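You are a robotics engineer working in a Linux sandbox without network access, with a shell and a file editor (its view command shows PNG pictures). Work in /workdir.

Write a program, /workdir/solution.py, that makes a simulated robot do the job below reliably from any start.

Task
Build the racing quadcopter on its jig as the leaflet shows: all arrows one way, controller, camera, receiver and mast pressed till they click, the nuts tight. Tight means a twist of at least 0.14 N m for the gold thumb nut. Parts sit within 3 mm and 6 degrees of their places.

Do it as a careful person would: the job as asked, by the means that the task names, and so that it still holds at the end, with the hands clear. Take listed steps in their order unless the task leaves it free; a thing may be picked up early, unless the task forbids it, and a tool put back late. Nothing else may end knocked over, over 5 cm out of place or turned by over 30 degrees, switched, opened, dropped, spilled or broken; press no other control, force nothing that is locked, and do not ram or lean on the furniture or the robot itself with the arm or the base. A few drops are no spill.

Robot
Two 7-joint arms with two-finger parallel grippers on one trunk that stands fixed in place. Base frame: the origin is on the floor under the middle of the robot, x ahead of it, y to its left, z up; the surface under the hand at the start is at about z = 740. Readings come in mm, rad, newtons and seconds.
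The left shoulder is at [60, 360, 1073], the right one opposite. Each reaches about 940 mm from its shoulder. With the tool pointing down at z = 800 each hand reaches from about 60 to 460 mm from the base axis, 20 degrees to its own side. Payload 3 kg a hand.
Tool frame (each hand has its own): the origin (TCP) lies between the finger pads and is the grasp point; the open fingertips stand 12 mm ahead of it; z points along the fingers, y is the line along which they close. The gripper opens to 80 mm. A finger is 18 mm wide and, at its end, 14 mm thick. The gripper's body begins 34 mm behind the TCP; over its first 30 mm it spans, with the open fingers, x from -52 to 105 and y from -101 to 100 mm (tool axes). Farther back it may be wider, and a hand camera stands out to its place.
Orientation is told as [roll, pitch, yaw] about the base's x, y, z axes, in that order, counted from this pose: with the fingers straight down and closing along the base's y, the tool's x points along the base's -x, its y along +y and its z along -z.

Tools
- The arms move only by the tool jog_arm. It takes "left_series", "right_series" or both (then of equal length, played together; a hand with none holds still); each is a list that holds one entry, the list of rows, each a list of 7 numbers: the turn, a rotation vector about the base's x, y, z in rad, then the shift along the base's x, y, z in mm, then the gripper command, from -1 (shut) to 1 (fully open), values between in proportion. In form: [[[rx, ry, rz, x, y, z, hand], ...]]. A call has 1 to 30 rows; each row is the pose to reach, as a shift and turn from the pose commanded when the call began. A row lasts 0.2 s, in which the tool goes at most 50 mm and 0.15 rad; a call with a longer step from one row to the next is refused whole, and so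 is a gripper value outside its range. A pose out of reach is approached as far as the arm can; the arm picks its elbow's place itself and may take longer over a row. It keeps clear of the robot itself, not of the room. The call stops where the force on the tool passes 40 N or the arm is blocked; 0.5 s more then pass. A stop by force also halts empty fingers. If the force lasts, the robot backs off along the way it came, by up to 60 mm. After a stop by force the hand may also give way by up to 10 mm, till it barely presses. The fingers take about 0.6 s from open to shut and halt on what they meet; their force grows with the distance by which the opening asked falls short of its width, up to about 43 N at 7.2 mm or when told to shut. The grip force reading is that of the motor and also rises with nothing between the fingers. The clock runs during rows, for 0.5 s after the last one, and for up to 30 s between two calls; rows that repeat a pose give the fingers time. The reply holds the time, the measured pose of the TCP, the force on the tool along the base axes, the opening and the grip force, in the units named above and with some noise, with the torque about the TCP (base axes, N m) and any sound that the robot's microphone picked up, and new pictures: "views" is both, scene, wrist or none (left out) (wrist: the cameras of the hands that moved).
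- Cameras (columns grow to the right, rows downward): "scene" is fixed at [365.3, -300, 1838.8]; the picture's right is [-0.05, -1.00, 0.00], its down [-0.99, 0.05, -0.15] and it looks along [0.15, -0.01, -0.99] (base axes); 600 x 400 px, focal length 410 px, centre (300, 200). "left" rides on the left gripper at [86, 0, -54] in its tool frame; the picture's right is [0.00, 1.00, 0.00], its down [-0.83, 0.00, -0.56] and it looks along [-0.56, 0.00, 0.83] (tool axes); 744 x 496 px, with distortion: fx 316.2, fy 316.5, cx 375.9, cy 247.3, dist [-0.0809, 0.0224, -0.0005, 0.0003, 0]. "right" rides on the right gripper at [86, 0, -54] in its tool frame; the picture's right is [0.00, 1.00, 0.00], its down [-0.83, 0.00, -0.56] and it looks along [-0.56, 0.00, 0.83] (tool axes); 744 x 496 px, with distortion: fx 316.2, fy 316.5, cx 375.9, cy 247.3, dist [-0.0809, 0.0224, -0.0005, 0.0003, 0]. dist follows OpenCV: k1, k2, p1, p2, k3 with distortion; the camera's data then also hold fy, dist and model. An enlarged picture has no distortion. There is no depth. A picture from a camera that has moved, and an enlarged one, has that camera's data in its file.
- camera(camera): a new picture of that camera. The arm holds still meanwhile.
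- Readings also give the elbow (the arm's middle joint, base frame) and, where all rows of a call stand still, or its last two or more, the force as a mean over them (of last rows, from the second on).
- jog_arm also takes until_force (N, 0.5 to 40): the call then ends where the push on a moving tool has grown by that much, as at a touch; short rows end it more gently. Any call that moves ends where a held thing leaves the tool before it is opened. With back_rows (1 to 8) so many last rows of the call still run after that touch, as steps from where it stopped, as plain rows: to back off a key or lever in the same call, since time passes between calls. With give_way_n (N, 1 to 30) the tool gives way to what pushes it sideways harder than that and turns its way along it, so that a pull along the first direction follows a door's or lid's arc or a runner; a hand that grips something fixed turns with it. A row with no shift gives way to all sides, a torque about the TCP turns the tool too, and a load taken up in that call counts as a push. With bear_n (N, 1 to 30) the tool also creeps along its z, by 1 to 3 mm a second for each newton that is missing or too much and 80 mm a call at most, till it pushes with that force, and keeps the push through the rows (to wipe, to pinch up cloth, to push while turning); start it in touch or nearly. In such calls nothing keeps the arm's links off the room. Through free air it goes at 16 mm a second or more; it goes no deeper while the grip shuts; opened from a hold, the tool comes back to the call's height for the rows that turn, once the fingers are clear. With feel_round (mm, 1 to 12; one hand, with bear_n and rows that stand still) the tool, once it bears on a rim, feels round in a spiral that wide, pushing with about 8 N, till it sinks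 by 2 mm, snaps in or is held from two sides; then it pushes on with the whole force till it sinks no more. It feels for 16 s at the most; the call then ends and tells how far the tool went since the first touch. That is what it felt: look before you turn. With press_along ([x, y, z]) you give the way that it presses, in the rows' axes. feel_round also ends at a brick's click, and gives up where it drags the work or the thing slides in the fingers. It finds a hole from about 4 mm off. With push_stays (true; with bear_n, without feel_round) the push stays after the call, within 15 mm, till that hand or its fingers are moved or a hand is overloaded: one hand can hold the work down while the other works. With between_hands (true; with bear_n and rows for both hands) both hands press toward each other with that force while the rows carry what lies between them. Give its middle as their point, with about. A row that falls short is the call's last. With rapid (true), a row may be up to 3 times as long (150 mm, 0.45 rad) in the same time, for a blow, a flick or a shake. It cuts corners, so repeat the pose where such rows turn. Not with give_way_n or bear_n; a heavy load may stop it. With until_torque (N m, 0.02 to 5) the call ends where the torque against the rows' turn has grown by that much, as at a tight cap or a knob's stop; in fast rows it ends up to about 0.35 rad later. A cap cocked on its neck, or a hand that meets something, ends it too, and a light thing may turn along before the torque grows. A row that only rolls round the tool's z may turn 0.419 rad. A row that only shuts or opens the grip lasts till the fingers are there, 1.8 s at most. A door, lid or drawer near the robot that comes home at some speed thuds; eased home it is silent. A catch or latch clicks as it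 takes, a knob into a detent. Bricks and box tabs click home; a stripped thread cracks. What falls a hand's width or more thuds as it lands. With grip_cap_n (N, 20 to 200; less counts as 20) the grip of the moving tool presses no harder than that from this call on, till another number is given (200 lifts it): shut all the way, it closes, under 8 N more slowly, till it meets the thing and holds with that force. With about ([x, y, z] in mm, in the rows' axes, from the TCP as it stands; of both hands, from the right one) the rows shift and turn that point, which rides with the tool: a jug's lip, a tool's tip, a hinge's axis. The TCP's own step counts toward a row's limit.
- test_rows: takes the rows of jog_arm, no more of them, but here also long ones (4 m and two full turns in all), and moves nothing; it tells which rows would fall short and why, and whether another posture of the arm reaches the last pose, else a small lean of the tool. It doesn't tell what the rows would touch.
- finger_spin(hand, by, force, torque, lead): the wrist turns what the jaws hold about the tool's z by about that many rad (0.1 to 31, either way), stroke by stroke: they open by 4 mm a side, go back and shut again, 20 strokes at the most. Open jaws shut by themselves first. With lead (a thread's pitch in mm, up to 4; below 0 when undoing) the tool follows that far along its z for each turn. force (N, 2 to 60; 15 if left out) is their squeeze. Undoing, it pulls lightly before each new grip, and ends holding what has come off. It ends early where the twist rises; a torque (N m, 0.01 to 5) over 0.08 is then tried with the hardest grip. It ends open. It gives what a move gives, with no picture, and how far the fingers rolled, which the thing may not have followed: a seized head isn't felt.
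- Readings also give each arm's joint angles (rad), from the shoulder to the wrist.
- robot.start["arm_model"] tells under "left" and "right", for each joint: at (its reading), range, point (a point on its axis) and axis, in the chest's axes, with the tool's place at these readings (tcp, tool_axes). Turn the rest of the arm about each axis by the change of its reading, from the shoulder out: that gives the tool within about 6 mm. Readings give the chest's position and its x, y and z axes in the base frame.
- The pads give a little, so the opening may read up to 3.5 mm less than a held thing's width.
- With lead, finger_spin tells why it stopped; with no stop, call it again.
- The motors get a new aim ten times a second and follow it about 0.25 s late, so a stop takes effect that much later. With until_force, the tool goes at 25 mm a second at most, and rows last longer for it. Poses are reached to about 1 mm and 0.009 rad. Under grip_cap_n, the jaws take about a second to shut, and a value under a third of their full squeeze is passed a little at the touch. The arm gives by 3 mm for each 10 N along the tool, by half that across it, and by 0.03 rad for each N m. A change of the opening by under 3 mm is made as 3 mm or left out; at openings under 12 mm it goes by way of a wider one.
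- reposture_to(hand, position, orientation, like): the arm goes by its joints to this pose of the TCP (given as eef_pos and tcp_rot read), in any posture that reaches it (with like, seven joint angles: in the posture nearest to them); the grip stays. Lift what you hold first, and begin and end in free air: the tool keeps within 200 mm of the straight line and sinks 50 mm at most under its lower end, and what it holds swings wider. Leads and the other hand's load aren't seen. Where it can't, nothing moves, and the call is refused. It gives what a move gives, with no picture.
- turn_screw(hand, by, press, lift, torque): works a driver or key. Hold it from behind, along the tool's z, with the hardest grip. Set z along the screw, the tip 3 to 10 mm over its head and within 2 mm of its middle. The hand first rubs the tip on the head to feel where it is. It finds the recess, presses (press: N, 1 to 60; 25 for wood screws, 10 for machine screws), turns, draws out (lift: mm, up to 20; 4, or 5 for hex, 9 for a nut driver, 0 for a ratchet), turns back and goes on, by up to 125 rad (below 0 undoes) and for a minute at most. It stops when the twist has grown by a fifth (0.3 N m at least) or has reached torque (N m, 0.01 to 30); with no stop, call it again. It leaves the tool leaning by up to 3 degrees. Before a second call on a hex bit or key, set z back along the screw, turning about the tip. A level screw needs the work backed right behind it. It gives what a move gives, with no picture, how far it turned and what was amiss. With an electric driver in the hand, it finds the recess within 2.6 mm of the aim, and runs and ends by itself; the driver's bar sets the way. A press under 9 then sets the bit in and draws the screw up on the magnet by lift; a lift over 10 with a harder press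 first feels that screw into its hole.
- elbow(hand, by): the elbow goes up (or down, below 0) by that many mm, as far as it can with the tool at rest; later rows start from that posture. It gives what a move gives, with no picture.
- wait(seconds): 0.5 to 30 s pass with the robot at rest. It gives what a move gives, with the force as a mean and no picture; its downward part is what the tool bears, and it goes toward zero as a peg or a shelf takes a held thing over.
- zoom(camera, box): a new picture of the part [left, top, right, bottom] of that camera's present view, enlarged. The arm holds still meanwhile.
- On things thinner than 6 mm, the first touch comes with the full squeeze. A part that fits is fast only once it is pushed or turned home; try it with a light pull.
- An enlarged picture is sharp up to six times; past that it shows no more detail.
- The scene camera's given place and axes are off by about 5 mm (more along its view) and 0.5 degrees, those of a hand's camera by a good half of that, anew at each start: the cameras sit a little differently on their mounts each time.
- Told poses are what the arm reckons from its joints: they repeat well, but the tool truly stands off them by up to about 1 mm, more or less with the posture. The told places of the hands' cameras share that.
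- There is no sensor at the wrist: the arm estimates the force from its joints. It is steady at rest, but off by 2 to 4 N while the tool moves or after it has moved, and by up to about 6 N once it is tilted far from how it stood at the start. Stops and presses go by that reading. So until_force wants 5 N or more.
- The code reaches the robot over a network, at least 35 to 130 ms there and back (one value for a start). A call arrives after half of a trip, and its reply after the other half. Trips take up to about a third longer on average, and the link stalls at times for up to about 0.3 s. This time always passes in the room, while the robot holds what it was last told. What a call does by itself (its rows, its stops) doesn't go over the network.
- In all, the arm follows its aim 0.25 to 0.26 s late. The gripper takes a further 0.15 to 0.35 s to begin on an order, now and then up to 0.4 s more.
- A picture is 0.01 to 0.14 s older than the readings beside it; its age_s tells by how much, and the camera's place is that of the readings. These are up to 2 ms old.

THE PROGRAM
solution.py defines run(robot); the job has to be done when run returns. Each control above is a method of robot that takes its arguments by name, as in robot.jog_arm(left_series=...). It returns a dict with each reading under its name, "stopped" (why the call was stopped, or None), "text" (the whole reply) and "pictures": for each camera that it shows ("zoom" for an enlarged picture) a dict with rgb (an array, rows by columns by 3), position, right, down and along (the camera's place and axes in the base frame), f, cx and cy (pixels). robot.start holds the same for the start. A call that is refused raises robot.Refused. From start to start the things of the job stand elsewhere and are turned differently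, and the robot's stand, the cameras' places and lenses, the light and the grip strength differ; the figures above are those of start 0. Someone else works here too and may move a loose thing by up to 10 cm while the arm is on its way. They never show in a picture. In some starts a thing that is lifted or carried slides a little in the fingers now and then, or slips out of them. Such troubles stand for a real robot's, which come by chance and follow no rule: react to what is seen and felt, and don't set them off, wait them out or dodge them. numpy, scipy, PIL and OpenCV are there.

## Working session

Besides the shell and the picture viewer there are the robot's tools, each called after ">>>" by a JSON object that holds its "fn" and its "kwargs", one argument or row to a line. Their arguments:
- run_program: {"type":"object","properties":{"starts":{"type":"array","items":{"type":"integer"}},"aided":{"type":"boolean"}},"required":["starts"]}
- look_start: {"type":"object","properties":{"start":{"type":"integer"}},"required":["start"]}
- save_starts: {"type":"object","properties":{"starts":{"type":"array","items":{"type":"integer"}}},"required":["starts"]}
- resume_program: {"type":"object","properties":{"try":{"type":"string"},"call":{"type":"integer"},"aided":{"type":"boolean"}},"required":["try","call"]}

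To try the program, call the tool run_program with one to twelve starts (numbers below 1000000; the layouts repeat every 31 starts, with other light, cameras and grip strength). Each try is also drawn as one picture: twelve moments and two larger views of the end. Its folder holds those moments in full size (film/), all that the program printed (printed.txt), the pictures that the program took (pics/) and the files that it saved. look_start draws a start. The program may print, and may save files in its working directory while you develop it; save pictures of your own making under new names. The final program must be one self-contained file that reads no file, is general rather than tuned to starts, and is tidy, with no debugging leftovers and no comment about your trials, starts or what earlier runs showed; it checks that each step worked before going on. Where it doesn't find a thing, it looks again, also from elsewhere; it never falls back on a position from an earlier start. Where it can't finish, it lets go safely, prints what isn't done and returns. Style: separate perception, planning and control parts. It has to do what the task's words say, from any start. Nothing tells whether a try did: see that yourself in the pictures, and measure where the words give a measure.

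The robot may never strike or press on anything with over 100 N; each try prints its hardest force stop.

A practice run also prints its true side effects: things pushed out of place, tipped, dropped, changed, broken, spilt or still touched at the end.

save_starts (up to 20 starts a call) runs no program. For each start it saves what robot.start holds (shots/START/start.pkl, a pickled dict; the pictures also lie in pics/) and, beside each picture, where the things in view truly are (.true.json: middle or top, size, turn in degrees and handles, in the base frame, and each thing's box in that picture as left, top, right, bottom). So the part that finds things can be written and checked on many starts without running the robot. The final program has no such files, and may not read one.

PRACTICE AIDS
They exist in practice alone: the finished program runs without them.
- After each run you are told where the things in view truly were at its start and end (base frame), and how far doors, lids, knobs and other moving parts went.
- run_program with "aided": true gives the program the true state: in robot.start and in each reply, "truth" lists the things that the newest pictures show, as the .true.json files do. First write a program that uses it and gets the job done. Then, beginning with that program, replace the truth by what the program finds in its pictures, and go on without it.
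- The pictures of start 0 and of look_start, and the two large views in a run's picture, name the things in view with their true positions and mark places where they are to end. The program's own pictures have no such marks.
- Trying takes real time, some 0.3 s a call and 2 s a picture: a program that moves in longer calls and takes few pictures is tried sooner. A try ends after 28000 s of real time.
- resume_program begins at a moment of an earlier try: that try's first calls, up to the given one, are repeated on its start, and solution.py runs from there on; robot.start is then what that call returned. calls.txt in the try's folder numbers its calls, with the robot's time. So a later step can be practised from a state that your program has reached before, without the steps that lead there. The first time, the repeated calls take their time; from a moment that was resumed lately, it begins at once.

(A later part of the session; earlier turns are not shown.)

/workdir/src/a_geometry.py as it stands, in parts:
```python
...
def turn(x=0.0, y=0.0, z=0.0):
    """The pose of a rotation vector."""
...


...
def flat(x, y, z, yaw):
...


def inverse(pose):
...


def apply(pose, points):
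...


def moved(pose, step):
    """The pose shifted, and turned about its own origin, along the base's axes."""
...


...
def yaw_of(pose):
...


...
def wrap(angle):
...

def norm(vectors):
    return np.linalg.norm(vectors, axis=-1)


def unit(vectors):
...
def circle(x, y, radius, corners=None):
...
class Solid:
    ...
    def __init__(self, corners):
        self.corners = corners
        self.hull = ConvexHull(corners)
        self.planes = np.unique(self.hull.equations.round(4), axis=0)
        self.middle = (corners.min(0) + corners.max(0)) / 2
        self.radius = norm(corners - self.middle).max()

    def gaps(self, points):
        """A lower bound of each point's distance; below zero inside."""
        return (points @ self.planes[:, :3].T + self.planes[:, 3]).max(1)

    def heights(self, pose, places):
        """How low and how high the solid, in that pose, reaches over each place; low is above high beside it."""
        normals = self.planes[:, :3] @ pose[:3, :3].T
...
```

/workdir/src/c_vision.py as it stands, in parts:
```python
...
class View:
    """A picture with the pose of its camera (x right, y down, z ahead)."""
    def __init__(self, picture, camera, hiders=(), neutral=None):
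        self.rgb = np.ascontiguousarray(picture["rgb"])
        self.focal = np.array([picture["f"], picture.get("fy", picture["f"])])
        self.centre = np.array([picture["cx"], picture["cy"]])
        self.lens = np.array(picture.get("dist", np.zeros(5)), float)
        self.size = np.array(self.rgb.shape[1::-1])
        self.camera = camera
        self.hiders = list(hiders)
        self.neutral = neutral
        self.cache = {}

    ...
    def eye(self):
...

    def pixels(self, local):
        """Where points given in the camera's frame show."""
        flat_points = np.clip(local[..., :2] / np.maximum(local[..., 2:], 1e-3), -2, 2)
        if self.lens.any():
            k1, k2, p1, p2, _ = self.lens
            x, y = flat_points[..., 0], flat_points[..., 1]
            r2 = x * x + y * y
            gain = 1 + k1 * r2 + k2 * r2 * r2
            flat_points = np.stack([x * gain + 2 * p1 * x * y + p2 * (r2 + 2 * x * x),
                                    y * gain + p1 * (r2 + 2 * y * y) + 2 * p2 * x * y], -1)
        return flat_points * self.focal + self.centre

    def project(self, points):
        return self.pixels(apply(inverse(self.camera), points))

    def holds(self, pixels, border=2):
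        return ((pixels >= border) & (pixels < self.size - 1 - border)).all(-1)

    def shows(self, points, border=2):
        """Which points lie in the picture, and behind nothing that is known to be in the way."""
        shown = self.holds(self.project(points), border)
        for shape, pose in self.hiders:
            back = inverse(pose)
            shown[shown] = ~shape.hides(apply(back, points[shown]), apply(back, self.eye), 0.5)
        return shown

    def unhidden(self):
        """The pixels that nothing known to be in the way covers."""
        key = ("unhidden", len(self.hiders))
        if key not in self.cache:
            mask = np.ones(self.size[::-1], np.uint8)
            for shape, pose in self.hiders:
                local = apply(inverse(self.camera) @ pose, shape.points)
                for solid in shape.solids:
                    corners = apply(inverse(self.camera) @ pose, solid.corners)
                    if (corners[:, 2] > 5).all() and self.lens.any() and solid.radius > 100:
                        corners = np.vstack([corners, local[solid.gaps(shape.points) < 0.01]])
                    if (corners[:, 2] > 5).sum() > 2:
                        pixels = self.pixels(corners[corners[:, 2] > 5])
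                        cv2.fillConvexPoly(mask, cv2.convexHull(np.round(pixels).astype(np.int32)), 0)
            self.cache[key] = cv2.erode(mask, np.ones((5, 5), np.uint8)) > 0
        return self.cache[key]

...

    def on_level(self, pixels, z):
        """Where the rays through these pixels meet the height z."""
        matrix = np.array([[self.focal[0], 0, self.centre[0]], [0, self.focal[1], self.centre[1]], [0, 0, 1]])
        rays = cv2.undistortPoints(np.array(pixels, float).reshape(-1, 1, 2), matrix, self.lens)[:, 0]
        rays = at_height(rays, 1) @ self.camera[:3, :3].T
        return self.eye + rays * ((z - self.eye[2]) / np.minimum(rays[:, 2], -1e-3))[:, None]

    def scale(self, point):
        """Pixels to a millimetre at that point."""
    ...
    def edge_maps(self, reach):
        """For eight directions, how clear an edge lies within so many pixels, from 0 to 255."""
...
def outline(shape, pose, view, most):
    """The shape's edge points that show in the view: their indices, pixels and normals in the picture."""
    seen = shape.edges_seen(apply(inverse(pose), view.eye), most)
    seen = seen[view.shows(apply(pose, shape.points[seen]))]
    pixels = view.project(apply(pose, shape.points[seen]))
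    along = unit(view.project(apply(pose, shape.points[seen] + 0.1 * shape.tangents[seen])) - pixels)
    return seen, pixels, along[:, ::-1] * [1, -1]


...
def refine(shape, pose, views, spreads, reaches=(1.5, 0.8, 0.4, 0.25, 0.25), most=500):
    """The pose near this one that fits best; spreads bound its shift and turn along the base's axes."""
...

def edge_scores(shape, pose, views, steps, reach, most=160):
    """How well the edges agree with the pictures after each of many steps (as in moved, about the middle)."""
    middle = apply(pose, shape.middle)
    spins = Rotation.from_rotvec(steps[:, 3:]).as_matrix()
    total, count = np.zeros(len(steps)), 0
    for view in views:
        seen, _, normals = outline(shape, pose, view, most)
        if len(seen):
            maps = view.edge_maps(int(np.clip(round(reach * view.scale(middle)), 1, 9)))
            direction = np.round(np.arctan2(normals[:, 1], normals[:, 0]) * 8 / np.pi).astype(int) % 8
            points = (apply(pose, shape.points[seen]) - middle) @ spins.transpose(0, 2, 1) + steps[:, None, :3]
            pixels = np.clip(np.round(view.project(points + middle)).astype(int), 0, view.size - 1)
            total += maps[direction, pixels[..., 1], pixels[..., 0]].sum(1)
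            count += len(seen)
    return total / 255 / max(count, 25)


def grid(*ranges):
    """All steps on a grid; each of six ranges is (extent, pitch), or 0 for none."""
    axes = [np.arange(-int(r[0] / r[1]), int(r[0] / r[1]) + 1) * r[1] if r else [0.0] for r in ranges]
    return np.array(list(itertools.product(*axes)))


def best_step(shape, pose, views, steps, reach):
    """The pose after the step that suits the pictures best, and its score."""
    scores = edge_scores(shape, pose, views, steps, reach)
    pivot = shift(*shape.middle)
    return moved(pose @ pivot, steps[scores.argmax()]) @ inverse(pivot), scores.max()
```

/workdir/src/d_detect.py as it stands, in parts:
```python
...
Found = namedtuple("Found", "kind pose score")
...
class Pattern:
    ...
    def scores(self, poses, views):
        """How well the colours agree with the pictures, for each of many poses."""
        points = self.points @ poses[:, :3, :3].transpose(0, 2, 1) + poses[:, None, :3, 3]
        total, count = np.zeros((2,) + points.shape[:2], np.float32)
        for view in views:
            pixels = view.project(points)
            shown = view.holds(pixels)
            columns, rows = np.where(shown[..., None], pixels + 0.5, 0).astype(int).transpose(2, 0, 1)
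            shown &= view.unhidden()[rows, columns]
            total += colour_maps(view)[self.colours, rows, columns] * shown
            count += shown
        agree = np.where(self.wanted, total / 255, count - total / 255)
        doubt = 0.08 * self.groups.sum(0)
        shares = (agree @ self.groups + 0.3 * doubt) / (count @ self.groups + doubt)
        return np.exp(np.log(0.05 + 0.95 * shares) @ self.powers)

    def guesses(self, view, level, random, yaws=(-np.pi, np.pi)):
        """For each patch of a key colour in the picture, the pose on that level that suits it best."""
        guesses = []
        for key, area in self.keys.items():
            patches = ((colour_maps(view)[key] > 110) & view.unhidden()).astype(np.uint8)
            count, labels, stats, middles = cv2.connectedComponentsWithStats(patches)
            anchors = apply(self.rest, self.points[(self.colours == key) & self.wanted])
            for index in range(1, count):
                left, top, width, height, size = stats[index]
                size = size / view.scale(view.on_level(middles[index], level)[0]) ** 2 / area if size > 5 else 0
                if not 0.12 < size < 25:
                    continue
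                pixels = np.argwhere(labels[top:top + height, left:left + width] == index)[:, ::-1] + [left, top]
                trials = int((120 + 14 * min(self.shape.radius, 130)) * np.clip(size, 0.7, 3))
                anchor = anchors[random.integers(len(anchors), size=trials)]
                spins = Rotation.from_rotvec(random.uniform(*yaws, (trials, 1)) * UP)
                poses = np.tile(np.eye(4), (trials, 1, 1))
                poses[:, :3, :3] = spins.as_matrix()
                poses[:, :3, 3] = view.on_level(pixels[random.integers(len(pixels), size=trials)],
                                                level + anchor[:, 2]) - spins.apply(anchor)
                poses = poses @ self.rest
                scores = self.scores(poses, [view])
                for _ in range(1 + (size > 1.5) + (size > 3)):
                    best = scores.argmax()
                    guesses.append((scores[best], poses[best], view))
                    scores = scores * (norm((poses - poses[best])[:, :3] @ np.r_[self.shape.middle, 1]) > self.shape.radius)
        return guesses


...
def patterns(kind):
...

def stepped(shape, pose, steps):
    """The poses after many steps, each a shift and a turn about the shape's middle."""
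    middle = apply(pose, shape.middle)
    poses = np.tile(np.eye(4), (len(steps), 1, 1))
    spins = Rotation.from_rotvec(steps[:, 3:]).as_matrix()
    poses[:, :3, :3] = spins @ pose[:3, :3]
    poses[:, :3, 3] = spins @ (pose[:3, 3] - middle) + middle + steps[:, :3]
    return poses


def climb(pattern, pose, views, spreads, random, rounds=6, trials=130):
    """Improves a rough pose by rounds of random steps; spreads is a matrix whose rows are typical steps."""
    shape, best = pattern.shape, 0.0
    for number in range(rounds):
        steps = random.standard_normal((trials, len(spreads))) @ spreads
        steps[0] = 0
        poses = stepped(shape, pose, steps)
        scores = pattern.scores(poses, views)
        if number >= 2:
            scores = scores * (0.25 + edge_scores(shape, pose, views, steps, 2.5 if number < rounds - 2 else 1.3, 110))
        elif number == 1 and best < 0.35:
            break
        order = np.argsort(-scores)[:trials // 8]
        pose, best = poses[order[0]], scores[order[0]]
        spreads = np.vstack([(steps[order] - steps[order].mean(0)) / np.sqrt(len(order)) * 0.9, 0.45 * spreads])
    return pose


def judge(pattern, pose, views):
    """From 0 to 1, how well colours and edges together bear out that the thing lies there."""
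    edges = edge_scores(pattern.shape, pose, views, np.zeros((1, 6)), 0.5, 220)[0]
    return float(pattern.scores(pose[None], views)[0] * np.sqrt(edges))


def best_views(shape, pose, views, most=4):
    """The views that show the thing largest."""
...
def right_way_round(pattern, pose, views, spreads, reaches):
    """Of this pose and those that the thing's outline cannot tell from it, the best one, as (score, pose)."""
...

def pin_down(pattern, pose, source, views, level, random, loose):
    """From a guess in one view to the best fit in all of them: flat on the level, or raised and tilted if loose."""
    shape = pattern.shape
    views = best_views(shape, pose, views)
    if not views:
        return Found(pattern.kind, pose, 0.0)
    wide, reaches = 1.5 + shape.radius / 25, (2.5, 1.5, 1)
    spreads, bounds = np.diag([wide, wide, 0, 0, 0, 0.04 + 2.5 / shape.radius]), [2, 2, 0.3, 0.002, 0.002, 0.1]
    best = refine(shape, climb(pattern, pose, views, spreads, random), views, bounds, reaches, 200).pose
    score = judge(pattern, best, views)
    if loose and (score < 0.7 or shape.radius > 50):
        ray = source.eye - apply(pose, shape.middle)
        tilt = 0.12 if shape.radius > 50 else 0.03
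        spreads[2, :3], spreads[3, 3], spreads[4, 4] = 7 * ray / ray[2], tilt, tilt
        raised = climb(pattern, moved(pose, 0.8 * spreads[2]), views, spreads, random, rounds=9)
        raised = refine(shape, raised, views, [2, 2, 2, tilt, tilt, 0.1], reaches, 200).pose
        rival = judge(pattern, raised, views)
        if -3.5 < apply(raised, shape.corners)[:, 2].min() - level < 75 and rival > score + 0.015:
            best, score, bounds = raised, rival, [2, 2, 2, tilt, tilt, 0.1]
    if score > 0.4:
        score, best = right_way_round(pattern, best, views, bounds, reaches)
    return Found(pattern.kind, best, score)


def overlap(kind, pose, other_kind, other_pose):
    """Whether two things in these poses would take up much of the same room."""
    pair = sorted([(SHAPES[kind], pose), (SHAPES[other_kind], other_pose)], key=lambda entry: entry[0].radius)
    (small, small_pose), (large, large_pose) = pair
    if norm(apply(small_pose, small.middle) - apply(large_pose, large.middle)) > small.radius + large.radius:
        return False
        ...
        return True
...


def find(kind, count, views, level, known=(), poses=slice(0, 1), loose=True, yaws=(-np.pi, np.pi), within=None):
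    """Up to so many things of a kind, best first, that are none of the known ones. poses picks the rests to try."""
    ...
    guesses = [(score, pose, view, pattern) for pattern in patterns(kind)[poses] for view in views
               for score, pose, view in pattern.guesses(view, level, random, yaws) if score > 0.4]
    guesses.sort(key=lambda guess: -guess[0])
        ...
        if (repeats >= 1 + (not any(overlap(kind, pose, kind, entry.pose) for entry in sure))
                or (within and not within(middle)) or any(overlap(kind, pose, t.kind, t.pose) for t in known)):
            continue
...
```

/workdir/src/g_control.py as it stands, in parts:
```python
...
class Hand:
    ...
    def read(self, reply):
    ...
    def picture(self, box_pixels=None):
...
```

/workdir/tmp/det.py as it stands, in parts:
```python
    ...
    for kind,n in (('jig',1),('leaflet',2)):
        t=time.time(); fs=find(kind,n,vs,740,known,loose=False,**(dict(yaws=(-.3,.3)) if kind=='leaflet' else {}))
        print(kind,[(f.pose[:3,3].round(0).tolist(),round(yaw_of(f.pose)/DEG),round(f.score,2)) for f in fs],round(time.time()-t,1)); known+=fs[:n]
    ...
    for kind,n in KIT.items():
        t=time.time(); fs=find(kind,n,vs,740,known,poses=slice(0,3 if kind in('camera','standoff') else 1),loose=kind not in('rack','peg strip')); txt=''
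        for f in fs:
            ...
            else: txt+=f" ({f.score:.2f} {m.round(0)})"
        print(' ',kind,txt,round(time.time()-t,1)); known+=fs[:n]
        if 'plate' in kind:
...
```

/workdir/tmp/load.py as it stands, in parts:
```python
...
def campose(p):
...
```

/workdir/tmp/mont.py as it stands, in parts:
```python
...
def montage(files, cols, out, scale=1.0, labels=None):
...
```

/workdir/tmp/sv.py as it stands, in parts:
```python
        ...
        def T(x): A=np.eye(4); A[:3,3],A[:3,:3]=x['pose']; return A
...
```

```bash
cd /workdir; python3 - <<'E'
s=open('/workdir/src/c_vision.py').read()
a=s.index('    def pixels(self'); b=s.index('    def unhidden')
s=s[:a]+'''    def pixels(self, local):
        """Where points given in the camera's frame show."""
        depth = np.maximum(local[..., 2], 1e-3)
        x, y = local[..., 0] / depth, local[..., 1] / depth
        k1, k2, p1, p2, _ = self.lens
        if k1:
            r2 = np.minimum(x * x + y * y, 4)
            gain = 1 + r2 * (k1 + k2 * r2) + 2 * (p1 * y + p2 * x)
            x, y = x * gain + p2 * r2, y * gain + p1 * r2
        return np.stack([x * self.focal[0] + self.centre[0], y * self.focal[1] + self.centre[1]], -1)

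    def project(self, points):
        return self.pixels((points - self.eye) @ self.camera[:3, :3])

    def cells(self, points):
        """The row and column at which each point shows, and whether it does; they are 0 where not."""
        pixels = self.project(points)
        columns = np.minimum(np.maximum(pixels[..., 0] + 0.5, 0), self.size[0] - 1).astype(np.intp)
        rows = np.minimum(np.maximum(pixels[..., 1] + 0.5, 0), self.size[1] - 1).astype(np.intp)
        return rows, columns, self.unhidden()[rows, columns]

    def sees(self, points):
        return self.cells(points)[2]

'''+s[b:]
a=s.index('    def unhidden'); b=s.index('    def on_level')
s=s[:a]+'''    def unhidden(self):
        """The pixels, short of the border, that nothing known to be in the way covers."""
        key = ("unhidden", len(self.hiders))
        if key not in self.cache:
            mask = np.ones(self.size[::-1], np.uint8)
            for shape, pose in self.hiders:
                for solid in shape.solids:
                    local = apply(inverse(self.camera) @ pose, solid.rims)
                    pixels = np.clip(self.pixels(local[local[:, 2] > 5]), -3000, 3000)
                    if len(pixels) > 2:
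                        cv2.fillConvexPoly(mask, cv2.convexHull(np.round(pixels).astype(np.int32)), 0)
            self.cache[key] = cv2.erode(mask, np.ones((5, 5), np.uint8), borderValue=0) > 0
        return self.cache[key]

'''+s[b:]
s=s.replace('''        self.focal = np.array([picture["f"], picture.get("fy", picture["f"])])
        self.centre = np.array([picture["cx"], picture["cy"]])
        self.lens = np.array(picture.get("dist", np.zeros(5)), float)
''','''        self.focal = float(picture["f"]), float(picture.get("fy", picture["f"]))
        self.centre = float(picture["cx"]), float(picture["cy"])
        self.lens = [float(term) for term in picture.get("dist", np.zeros(5))]
''').replace("matrix, self.lens)","matrix, np.array(self.lens))")
s=s.replace("seen = seen[view.shows(apply(pose, shape.points[seen]))]","seen = seen[view.sees(apply(pose, shape.points[seen]))]")
a=s.index('def edge_scores'); b=s.index('def grid')
s=s[:a]+'''def edge_scorer(shape, pose, views, most=160):
    """A function that tells how well the edges agree with the pictures, for each of many poses near this one."""
    middle, outlines = apply(pose, shape.middle), []
    for view in views:
        seen, _, normals = outline(shape, pose, view, most)
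        outlines.append((view, shape.points[seen], np.round(np.arctan2(*normals.T[::-1]) * 8 / np.pi).astype(int) % 8))

    def scores(poses, reach):
        total = np.zeros(len(poses))
        for view, points, direction in outlines:
            maps = view.edge_maps(int(np.clip(round(reach * view.scale(middle)), 1, 9)))
            rows, columns, _ = view.cells(placed(poses, points))
            total += maps[direction, rows, columns].sum(1)
        return total / 255 / max(sum(len(points) for _, points, _ in outlines), 25)

    return scores


def placed(poses, points):
    """The points in each of many poses."""
    return points @ poses[:, :3, :3].transpose(0, 2, 1) + poses[:, None, :3, 3]


def stepped(shape, pose, steps):
    """The poses after many steps, each a shift and a turn about the shape's middle."""
    middle = apply(pose, shape.middle)
    poses = np.tile(np.eye(4), (len(steps), 1, 1))
    spins = Rotation.from_rotvec(steps[:, 3:]).as_matrix()
    poses[:, :3, :3] = spins @ pose[:3, :3]
    poses[:, :3, 3] = spins @ (pose[:3, 3] - middle) + middle + steps[:, :3]
    return poses


'''+s[b:]
a=s.index('def best_step')
s=s[:a]+'''def best_step(shape, pose, views, steps, reach):
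    """The pose after the step that suits the pictures' edges best, and its score."""
    poses, scorer = stepped(shape, pose, steps), edge_scorer(shape, pose, views)
    scores = np.concatenate([scorer(poses[first:first + 1000], reach) for first in range(0, len(poses), 1000)])
    return poses[scores.argmax()], scores.max()
'''
open('/workdir/src/c_vision.py','w').write(s)

s=open('/workdir/src/a_geometry.py').read()
s=s.replace('''        self.radius = norm(corners - self.middle).max()

    def gaps(self, points):
        """A lower''','''        self.radius = norm(corners - self.middle).max()
        self.rims = corners
        if len(corners) <= 16:
            pairs = corners[np.array(list(itertools.combinations(range(len(corners)), 2)))]
            self.rims = np.vstack([corners] + [pairs[:, 0] + share * (pairs[:, 1] - pairs[:, 0]) for share in (0.3, 0.7)])

    def gaps(self, points):
        """A lower''')
s=s.replace('''def norm(vectors):
    return np.linalg.norm(vectors, axis=-1)''','''def norm(vectors):
    vectors = np.asarray(vectors, float)
    return np.sqrt(np.einsum("...k,...k->...", vectors, vectors))''')
open('/workdir/src/a_geometry.py','w').write(s)

s=open('/workdir/src/d_detect.py').read()
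a=s.index('def stepped'); b=s.index('def climb'); s=s[:a]+s[b:]
s=s.replace('''        points = self.points @ poses[:, :3, :3].transpose(0, 2, 1) + poses[:, None, :3, 3]
''','''        points = placed(poses, self.points)
''').replace('''            pixels = view.project(points)
            shown = view.holds(pixels)
            columns, rows = np.where(shown[..., None], pixels + 0.5, 0).astype(int).transpose(2, 0, 1)
            shown &= view.unhidden()[rows, columns]
''','''            rows, columns, shown = view.cells(points)
''')
s=s.replace('''        if number >= 2:
            scores = scores * (0.25 + edge_scores(shape, pose, views, steps, 2.5 if number < rounds - 2 else 1.3, 110))
        elif number == 1 and best < 0.35:
            break
''','''        if number == 2:
            if best < 0.45:
                return None
            edge_scores = edge_scorer(shape, pose, views, 110)
        if number >= 2:
            scores = scores * (0.25 + edge_scores(poses, 2.5 if number < rounds - 2 else 1.3))
''').replace('''spreads is a matrix whose rows are typical steps."""''','''spreads holds typical steps. None if the colours are wrong."""''')
s=s.replace("edges = edge_scores(pattern.shape, pose, views, np.zeros((1, 6)), 0.5, 220)[0]","edges = edge_scorer(pattern.shape, pose, views, 220)(pose[None], 0.5)[0]")
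a=s.index('def pin_down'); b=s.index('def overlap')
s=s[:a]+'''def pin_down(pattern, pose, source, views, level, random, loose):
    """From a guess in one view to the best fit in all of them: flat on the level, or raised and tilted if loose."""
    shape, best = pattern.shape, Found(pattern.kind, pose, 0.0)
    views = best_views(shape, pose, views)
    ray = source.eye - apply(pose, shape.middle)
    wide, tilt, reaches = 1.5 + shape.radius / 25, 0.12 if shape.radius > 50 else 0.03, (2.5, 1.5, 1)
    for raised in (0, 1) if loose else (0,):
        if not views or (best.score > 0.7 and shape.radius < 50):
            break
        spreads = np.diag([wide, wide, 0, raised * tilt, raised * tilt, 0.04 + 2.5 / shape.radius])
        spreads[2, :3] = raised * 7 * ray / ray[2]
        rough = climb(pattern, moved(pose, 0.8 * spreads[2]), views, spreads, random, rounds=6 + 3 * raised)
        if rough is None or not -5 < apply(rough, shape.corners)[:, 2].min() - level < 75:
            continue
        bounds = [2, 2, 2, tilt, tilt, 0.1] if raised else [2, 2, 0.3, 0.002, 0.002, 0.1]
        fit = refine(shape, rough, views, bounds, reaches, 200).pose
        score = judge(pattern, fit, views)
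        if score > 0.4:
            score, fit = right_way_round(pattern, fit, views, bounds, reaches)
        if score > best.score + 0.015:
            best = Found(pattern.kind, fit, score)
    return best


'''+s[b:]
s=s.replace("def guesses(self, view, level, random, yaws=(-np.pi, np.pi)):","def guesses(self, view, level, random, within):").replace("random.uniform(*yaws, (trials, 1))","random.uniform(-np.pi, np.pi, (trials, 1))")
s=s.replace('''                size = size / view.scale(view.on_level(middles[index], level)[0]) ** 2 / area if size > 5 else 0
                if not 0.12 < size < 25:
''','''                place = view.on_level(middles[index], level)[0] if size > 5 else None
                size = size / view.scale(place) ** 2 / area if size > 5 and within(place) else 0
                if not 0.12 < size < 25:
''')
s=s.replace("loose=True, yaws=(-np.pi, np.pi), within=None):","loose=True, within=lambda place: True):").replace("random, yaws) if score","random, within) if score").replace("or (within and not within(middle)) or any","or not within(middle) or any")
s+='''

def find_leaflets(views, jig):
    """The leaflets, which stand behind the jig and face the robot."""
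    pattern, random, found = patterns("leaflet")[0], np.random.default_rng(0), []
    behind = moved(jig @ turn(z=np.pi / 2), [220, 200, 0, 0, 0, 0])
    behind = flat(*behind[:3, 3], wrap(2 * yaw_of(behind)) / 2)
    poses = stepped(pattern.shape, behind, grid((100, 7), (800, 9), 0, 0, 0, (0.05, 0.05)))
    scores = np.concatenate([pattern.scores(part, views) for part in np.array_split(poses, 20)])
    for _ in range(2):
        best = poses[scores.argmax()]
        found.append(pin_down(pattern, best, views[0], views, jig[2, 3], random, False))
        scores = scores * (np.abs(poses[:, 1, 3] - best[1, 3]) > 420)
    return [entry for entry in found if entry.score > 0.4]
'''
open('/workdir/src/d_detect.py','w').write(s)
s=open('tmp/det.py').read()
s=s.replace("fs=find(kind,n,vs,740,known,loose=False,**(dict(yaws=(-.3,.3)) if kind=='leaflet' else {}))","fs=find(kind,n,vs,740,known,loose=False) if kind=='jig' else find_leaflets(vs,known[0].pose)")
s=s.replace("loose=kind not in","within=lambda p:200<p[0]<1050 and -750<p[1]<known[0].pose[1,3]+620,loose=kind not in")
s=s.replace("print(' ',kind,txt,round(time.time()-t,1));","print(' ',kind,txt,end='');")
open('tmp/det.py','w').write(s)
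E
python3 tmp/det.py 33 40 41 42 47 49 51 61
```

```text
== 33
jig [([651.0, -220.0, 740.0], -90, 0.84)] 0.7
leaflet [([893.0, 733.0, 740.0], -5, 0.4), ([831.0, -220.0, 740.0], 0, 0.64)] 0.6
  bottom plate  [0.73 d=2.3 y0 t0/0]  top plate  [0.76 d=1.5 y-0 t1/0]  deck plate  [0.73 d=2.1 y1 t16/17]  rack  (0.68 [651.  14. 748.])  peg strip  (0.85 [589. 131. 749.])  orange arm  [0.82 d=2.6 y1 t0/0] [0.80 d=1.8 y-0 t0/0]  white arm  [0.77 d=1.6 y-0 t0/0] [0.74 d=2.3 y-0 t0/0]  power board  [0.72 d=2.0 y-0 t0/0]  controller  [0.69 d=1.8 y-180 t0/0]  receiver  [0.76 d=3.3 y-3 t0/0]  camera  [0.69 d=1.4 y-3 t90/90]  mast  [0.66 d=0.8 t0/0]  standoff  [0.77 d=1.6 t0/0] [0.71 d=2.0 t0/0] [0.69 d=1.5 t5/0] [0.64 d=0.9 t0/0]  nut  (0.87 [ 489. -357.  746.]) (0.86 [ 773. -375.  746.]) (0.81 [ 800. -296.  746.]) (0.77 [867.  35. 746.])total 13.0
== 40
jig [([649.0, -220.0, 740.0], -90, 0.82)] 0.7
leaflet [([829.0, 490.0, 740.0], 0, 0.66), ([831.0, -220.0, 740.0], -1, 0.67)] 0.7
  bottom plate  [0.72 d=1.4 y0 t1/0]  top plate  [0.78 d=2.0 y0 t0/0]  deck plate  [0.76 d=1.9 y-0 t2/2]  rack  (0.62 [642.  -1. 747.])  peg strip  (0.85 [589. 131. 747.])  orange arm  [0.78 d=1.1 y-0 t0/0] [0.78 d=1.1 y0 t0/0]  white arm  [0.80 d=1.5 y0 t0/0] [0.76 d=1.3 y-0 t0/0]  power board  [0.78 d=1.2 y0 t0/0]  controller  [0.66 d=1.2 y0 t0/0]  receiver  [0.68 d=0.6 y1 t0/0]  camera  [0.57 d=1.4 y0 t90/90]  mast  [0.76 d=0.3 t0/0]  standoff  [0.68 d=1.2 t90/90] [0.67 d=1.3 t4/0] [0.67 d=0.8 t0/0] [0.65 d=0.4 t0/0]  nut  [0.83 d=1.0 t0/0] (0.81 [ 776. -490.  746.]) [0.79 d=0.6 t0/0] (0.36 [ 913. -468.  771.])total 11.9
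== 41
jig [([650.0, -122.0, 740.0], -90, 0.79)] 0.9
leaflet [([829.0, 696.0, 740.0], 0, 0.58), ([830.0, -122.0, 740.0], 0, 0.66)] 0.3
  bottom plate  [0.67 d=6.0 y180 t22/23]  top plate  [0.73 d=6.4 y-1 t0/7]  deck plate  [0.76 d=1.8 y0 t1/0]  rack  (0.59 [610.  97. 747.])  peg strip  (0.78 [651. 248. 747.])  orange arm  [0.77 d=1.3 y0 t0/0] [0.75 d=1.5 y-0 t0/0]  white arm  [0.80 d=1.0 y-0 t0/0] [0.80 d=1.3 y-0 t0/0]  power board  [0.77 d=2.0 y0 t0/0]  controller  [0.76 d=1.6 y-0 t0/0]  receiver  [0.79 d=1.5 y0 t0/0]  camera  [0.77 d=2.1 y-0 t90/90]  mast  [0.73 d=2.3 t6/0]  standoff  [0.72 d=3.3 t90/102] [0.66 d=1.9 t1/0] [0.65 d=3.8 t1/0] [0.61 d=1.2 t7/0]  nut  (0.87 [ 514. -198.  746.]) (0.84 [ 739. -459.  746.]) (0.84 [ 790. -465.  746.]) (0.69 [909. 268. 741.])total 11.0
== 42
jig [([650.0, -221.0, 740.0], -90, 0.83)] 0.7
leaflet [([829.0, 489.0, 740.0], 0, 0.67), ([804.0, -238.0, 740.0], -1, 0.6)] 0.5
  bottom plate  [0.71 d=1.4 y0 t14/14]  top plate  [0.78 d=1.5 y0 t20/21]  deck plate  [0.73 d=0.6 y-1 t0/0]  rack  (0.65 [648.  26. 747.])  peg strip  (0.85 [585. 141. 748.])  orange arm  [0.77 d=1.0 y-0 t0/0] [0.66 d=7.0 y-0 t0/0]  white arm  [0.80 d=1.7 y-0 t0/0] [0.77 d=1.3 y-0 t0/0]  power board  [0.45 d=7.3 y1 t3/0]  controller  [0.61 d=2.4 y-90 t0/0]  receiver  [0.82 d=0.8 y-0 t0/0]  camera  [0.79 d=1.2 y0 t90/90]  mast  [0.69 d=2.6 t0/0]  standoff  [0.73 d=1.4 t0/0] [0.72 d=1.1 t0/0] [0.69 d=1.6 t1/0] [0.68 d=2.1 t0/0]  nut  (0.85 [730. 194. 745.]) (0.84 [ 760. -436.  746.]) [0.84 d=1.4 t0/0] [0.82 d=1.6 t0/0]total 11.2
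== 47
jig [([650.0, -120.0, 740.0], -90, 0.8)] 0.7
leaflet [([829.0, 589.0, 740.0], 0, 0.65), ([830.0, -121.0, 740.0], 0, 0.62)] 0.5
  bottom plate  [0.64 d=4.7 y179 t4/0]  top plate  [0.78 d=1.0 y0 t1/0]  deck plate  [0.75 d=0.8 y-1 t0/0]  rack  (0.36 [575. 388. 748.])  peg strip  (0.83 [590. 232. 748.])  orange arm  [0.81 d=1.1 y-0 t0/0] [0.75 d=0.6 y0 t0/0]  white arm  [0.80 d=1.0 y-1 t0/0] [0.78 d=2.6 y-0 t3/0]  power board  [0.80 d=1.3 y0 t0/0]  controller  [0.73 d=1.3 y180 t0/0]  receiver  [0.72 d=0.3 y-1 t0/0]  camera  [0.73 d=2.5 y-2 t93/90]  mast  [0.69 d=0.5 t0/0]  standoff  [0.71 d=1.4 t90/90] [0.66 d=0.1 t0/0] [0.61 d=0.3 t0/0] [0.59 d=0.7 t1/0]  nut  (0.89 [ 507. -304.  746.]) [0.86 d=1.1 t0/0] (0.81 [786.  -6. 746.]) (0.80 [799. -58. 746.])total 11.9
== 49
jig [([650.0, -171.0, 740.0], -90, 0.83)] 1.3
leaflet [([831.0, 538.0, 740.0], 0, 0.72), ([830.0, -171.0, 740.0], 0, 0.69)] 0.4
  bottom plate  [0.72 d=7.3 y0 t0/7]  top plate  [0.80 d=1.7 y-0 t3/0]  deck plate  [0.75 d=2.1 y-0 t22/23]  rack  (0.49 [637.  56. 748.])  peg strip  (0.86 [590. 180. 748.])  orange arm  [0.79 d=1.4 y-1 t0/0] [0.73 d=0.5 y0 t0/0]  white arm  [0.79 d=1.3 y-0 t0/0] [0.72 d=0.7 y0 t0/0]  power board  [0.84 d=1.1 y0 t0/0]  controller  [0.75 d=1.4 y180 t0/0]  receiver  [0.72 d=1.2 y-1 t0/0]  camera  [0.72 d=1.7 y0 t90/90]  mast  [0.76 d=2.8 t0/0]  standoff  [0.74 d=2.1 t0/0] [0.72 d=2.1 t0/0] [0.70 d=2.2 t1/0] [0.66 d=2.6 t1/0]  nut  (0.88 [ 542. -378.  746.]) (0.87 [ 791. -206.  746.]) (0.84 [785. -91. 746.]) (0.83 [ 781. -481.  746.])total 11.2
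== 51
jig [([651.0, -320.0, 740.0], -90, 0.81)] 0.6
leaflet [([829.0, 389.0, 740.0], 0, 0.65), ([817.0, -376.0, 740.0], -2, 0.62)] 0.6
  bottom plate  [0.72 d=6.5 y-180 t0/0]  top plate  [0.79 d=0.4 y-0 t1/0]  deck plate  [0.74 d=1.6 y-1 t22/23]  rack  (0.60 [619. -86. 747.])  peg strip  (0.85 [589.  31. 748.])  orange arm  [0.80 d=0.7 y-0 t0/0] [0.76 d=1.2 y0 t0/0]  white arm  [0.73 d=1.3 y-0 t0/0] [0.69 d=1.9 y-1 t1/0]  power board  [0.71 d=0.9 y-1 t0/0]  controller  [0.67 d=1.6 y-90 t0/0]  receiver  [0.73 d=0.8 y0 t0/0]  camera  [0.72 d=1.7 y-3 t96/90]  mast  [0.69 d=1.7 t3/0]  standoff  [0.77 d=0.4 t0/0] [0.71 d=1.5 t2/0] [0.66 d=1.3 t1/0] [0.66 d=1.5 t0/0]  nut  (0.85 [ 589. -526.  746.]) (0.83 [ 706. -507.  746.]) [0.76 d=1.4 t0/0] (0.64 [ 671. -178.  746.])total 12.2
== 61
jig [([648.0, -120.0, 740.0], -90, 0.8)] 0.7
leaflet [([826.0, 588.0, 740.0], 0, 0.69), ([822.0, -99.0, 740.0], 0, 0.64)] 0.5
  bottom plate  [0.65 d=8.4 y-180 t23/23]  top plate  [0.88 d=2.2 y-0 t9/8]  deck plate  [0.74 d=2.3 y0 t0/0]  rack  (0.67 [654.  96. 748.])  peg strip  (0.81 [593. 219. 749.])  orange arm  [0.78 d=1.4 y0 t0/0] [0.73 d=1.3 y1 t0/0]  white arm  [0.77 d=1.4 y1 t0/0] [0.75 d=1.1 y-0 t0/0]  power board  [0.80 d=0.8 y0 t0/0]  controller  [0.72 d=0.3 y0 t0/0]  receiver  [0.72 d=1.1 y1 t0/0]  camera  [0.74 d=1.2 y1 t90/90]  mast  [0.66 d=4.4 t0/0]  standoff  [0.71 d=5.6 t0/0] [0.69 d=2.0 t0/0] [0.69 d=3.2 t0/0] [0.67 d=3.2 t0/0]  nut  (0.88 [425. 139. 746.]) (0.87 [ 465. -371.  746.]) (0.83 [ 794. -424.  746.]) (0.78 [ 899. -352.  746.])total 10.2
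```

```bash
cd /workdir; cat > tmp/holes.py <<'E'
exec(open('/workdir/tmp/load.py').read())
o=pickle.load(open('runs/006_start4/survey.pkl','rb')); res,D=pickle.load(open('tmp/fit4.pkl','rb'))
ims=[]
for i,s in enumerate(o):
    if s['name']!='yellow': continue
    v=View(s['pic'],campose(s['pic'])); f=refine(SHAPES['camera'],res[i],[v],[1,1,1,.01,.01,.02],(1,.5,.3,.2))
    e=unit(apply(inverse(f.pose),v.eye)); print(i,round(f.score,2),e)
    if e[2]<-0.2:
        xs,ys=np.meshgrid(np.arange(-13,13,.05),np.arange(-11,11,.05)); P=apply(f.pose,np.c_[xs.ravel(),ys.ravel(),0*xs.ravel()])
        im=cv2.remap(v.rgb[:,:,::-1].copy(),v.project(P).reshape(*xs.shape,2).astype('f4'),None,cv2.INTER_CUBIC)
        for x,r in ((-5,2.7),(5.5,1.7)): cv2.circle(im,(int((x+13)*20),220),int(r*20),(0,255,0),1)
        ims.append(im)
montage(ims,3,'tmp/m.png')
E
python3 tmp/holes.py
```

```text
4 0.87 [0.25 0.82 0.52]
5 0.93 [0.54 0.8  0.26]
6 0.93 [0.42 0.56 0.71]
7 0.94 [0.69 0.67 0.28]
8 0.97 [-0.34  0.55  0.76]
9 0.97 [-0.37  0.54  0.76]Traceback (most recent call last):
  File "/workdir/tmp/holes.py", line 13, in <module>
    montage(ims,3,'tmp/m.png')
    ~~~~~~~^^^^^^^^^^^^^^^^^^^
  File "/workdir/tmp/mont.py", line 4, in montage
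    h=max(i.shape[0] for i in ims); w=max(i.shape[1] for i in ims)
ValueError: max() iterable argument is empty
```

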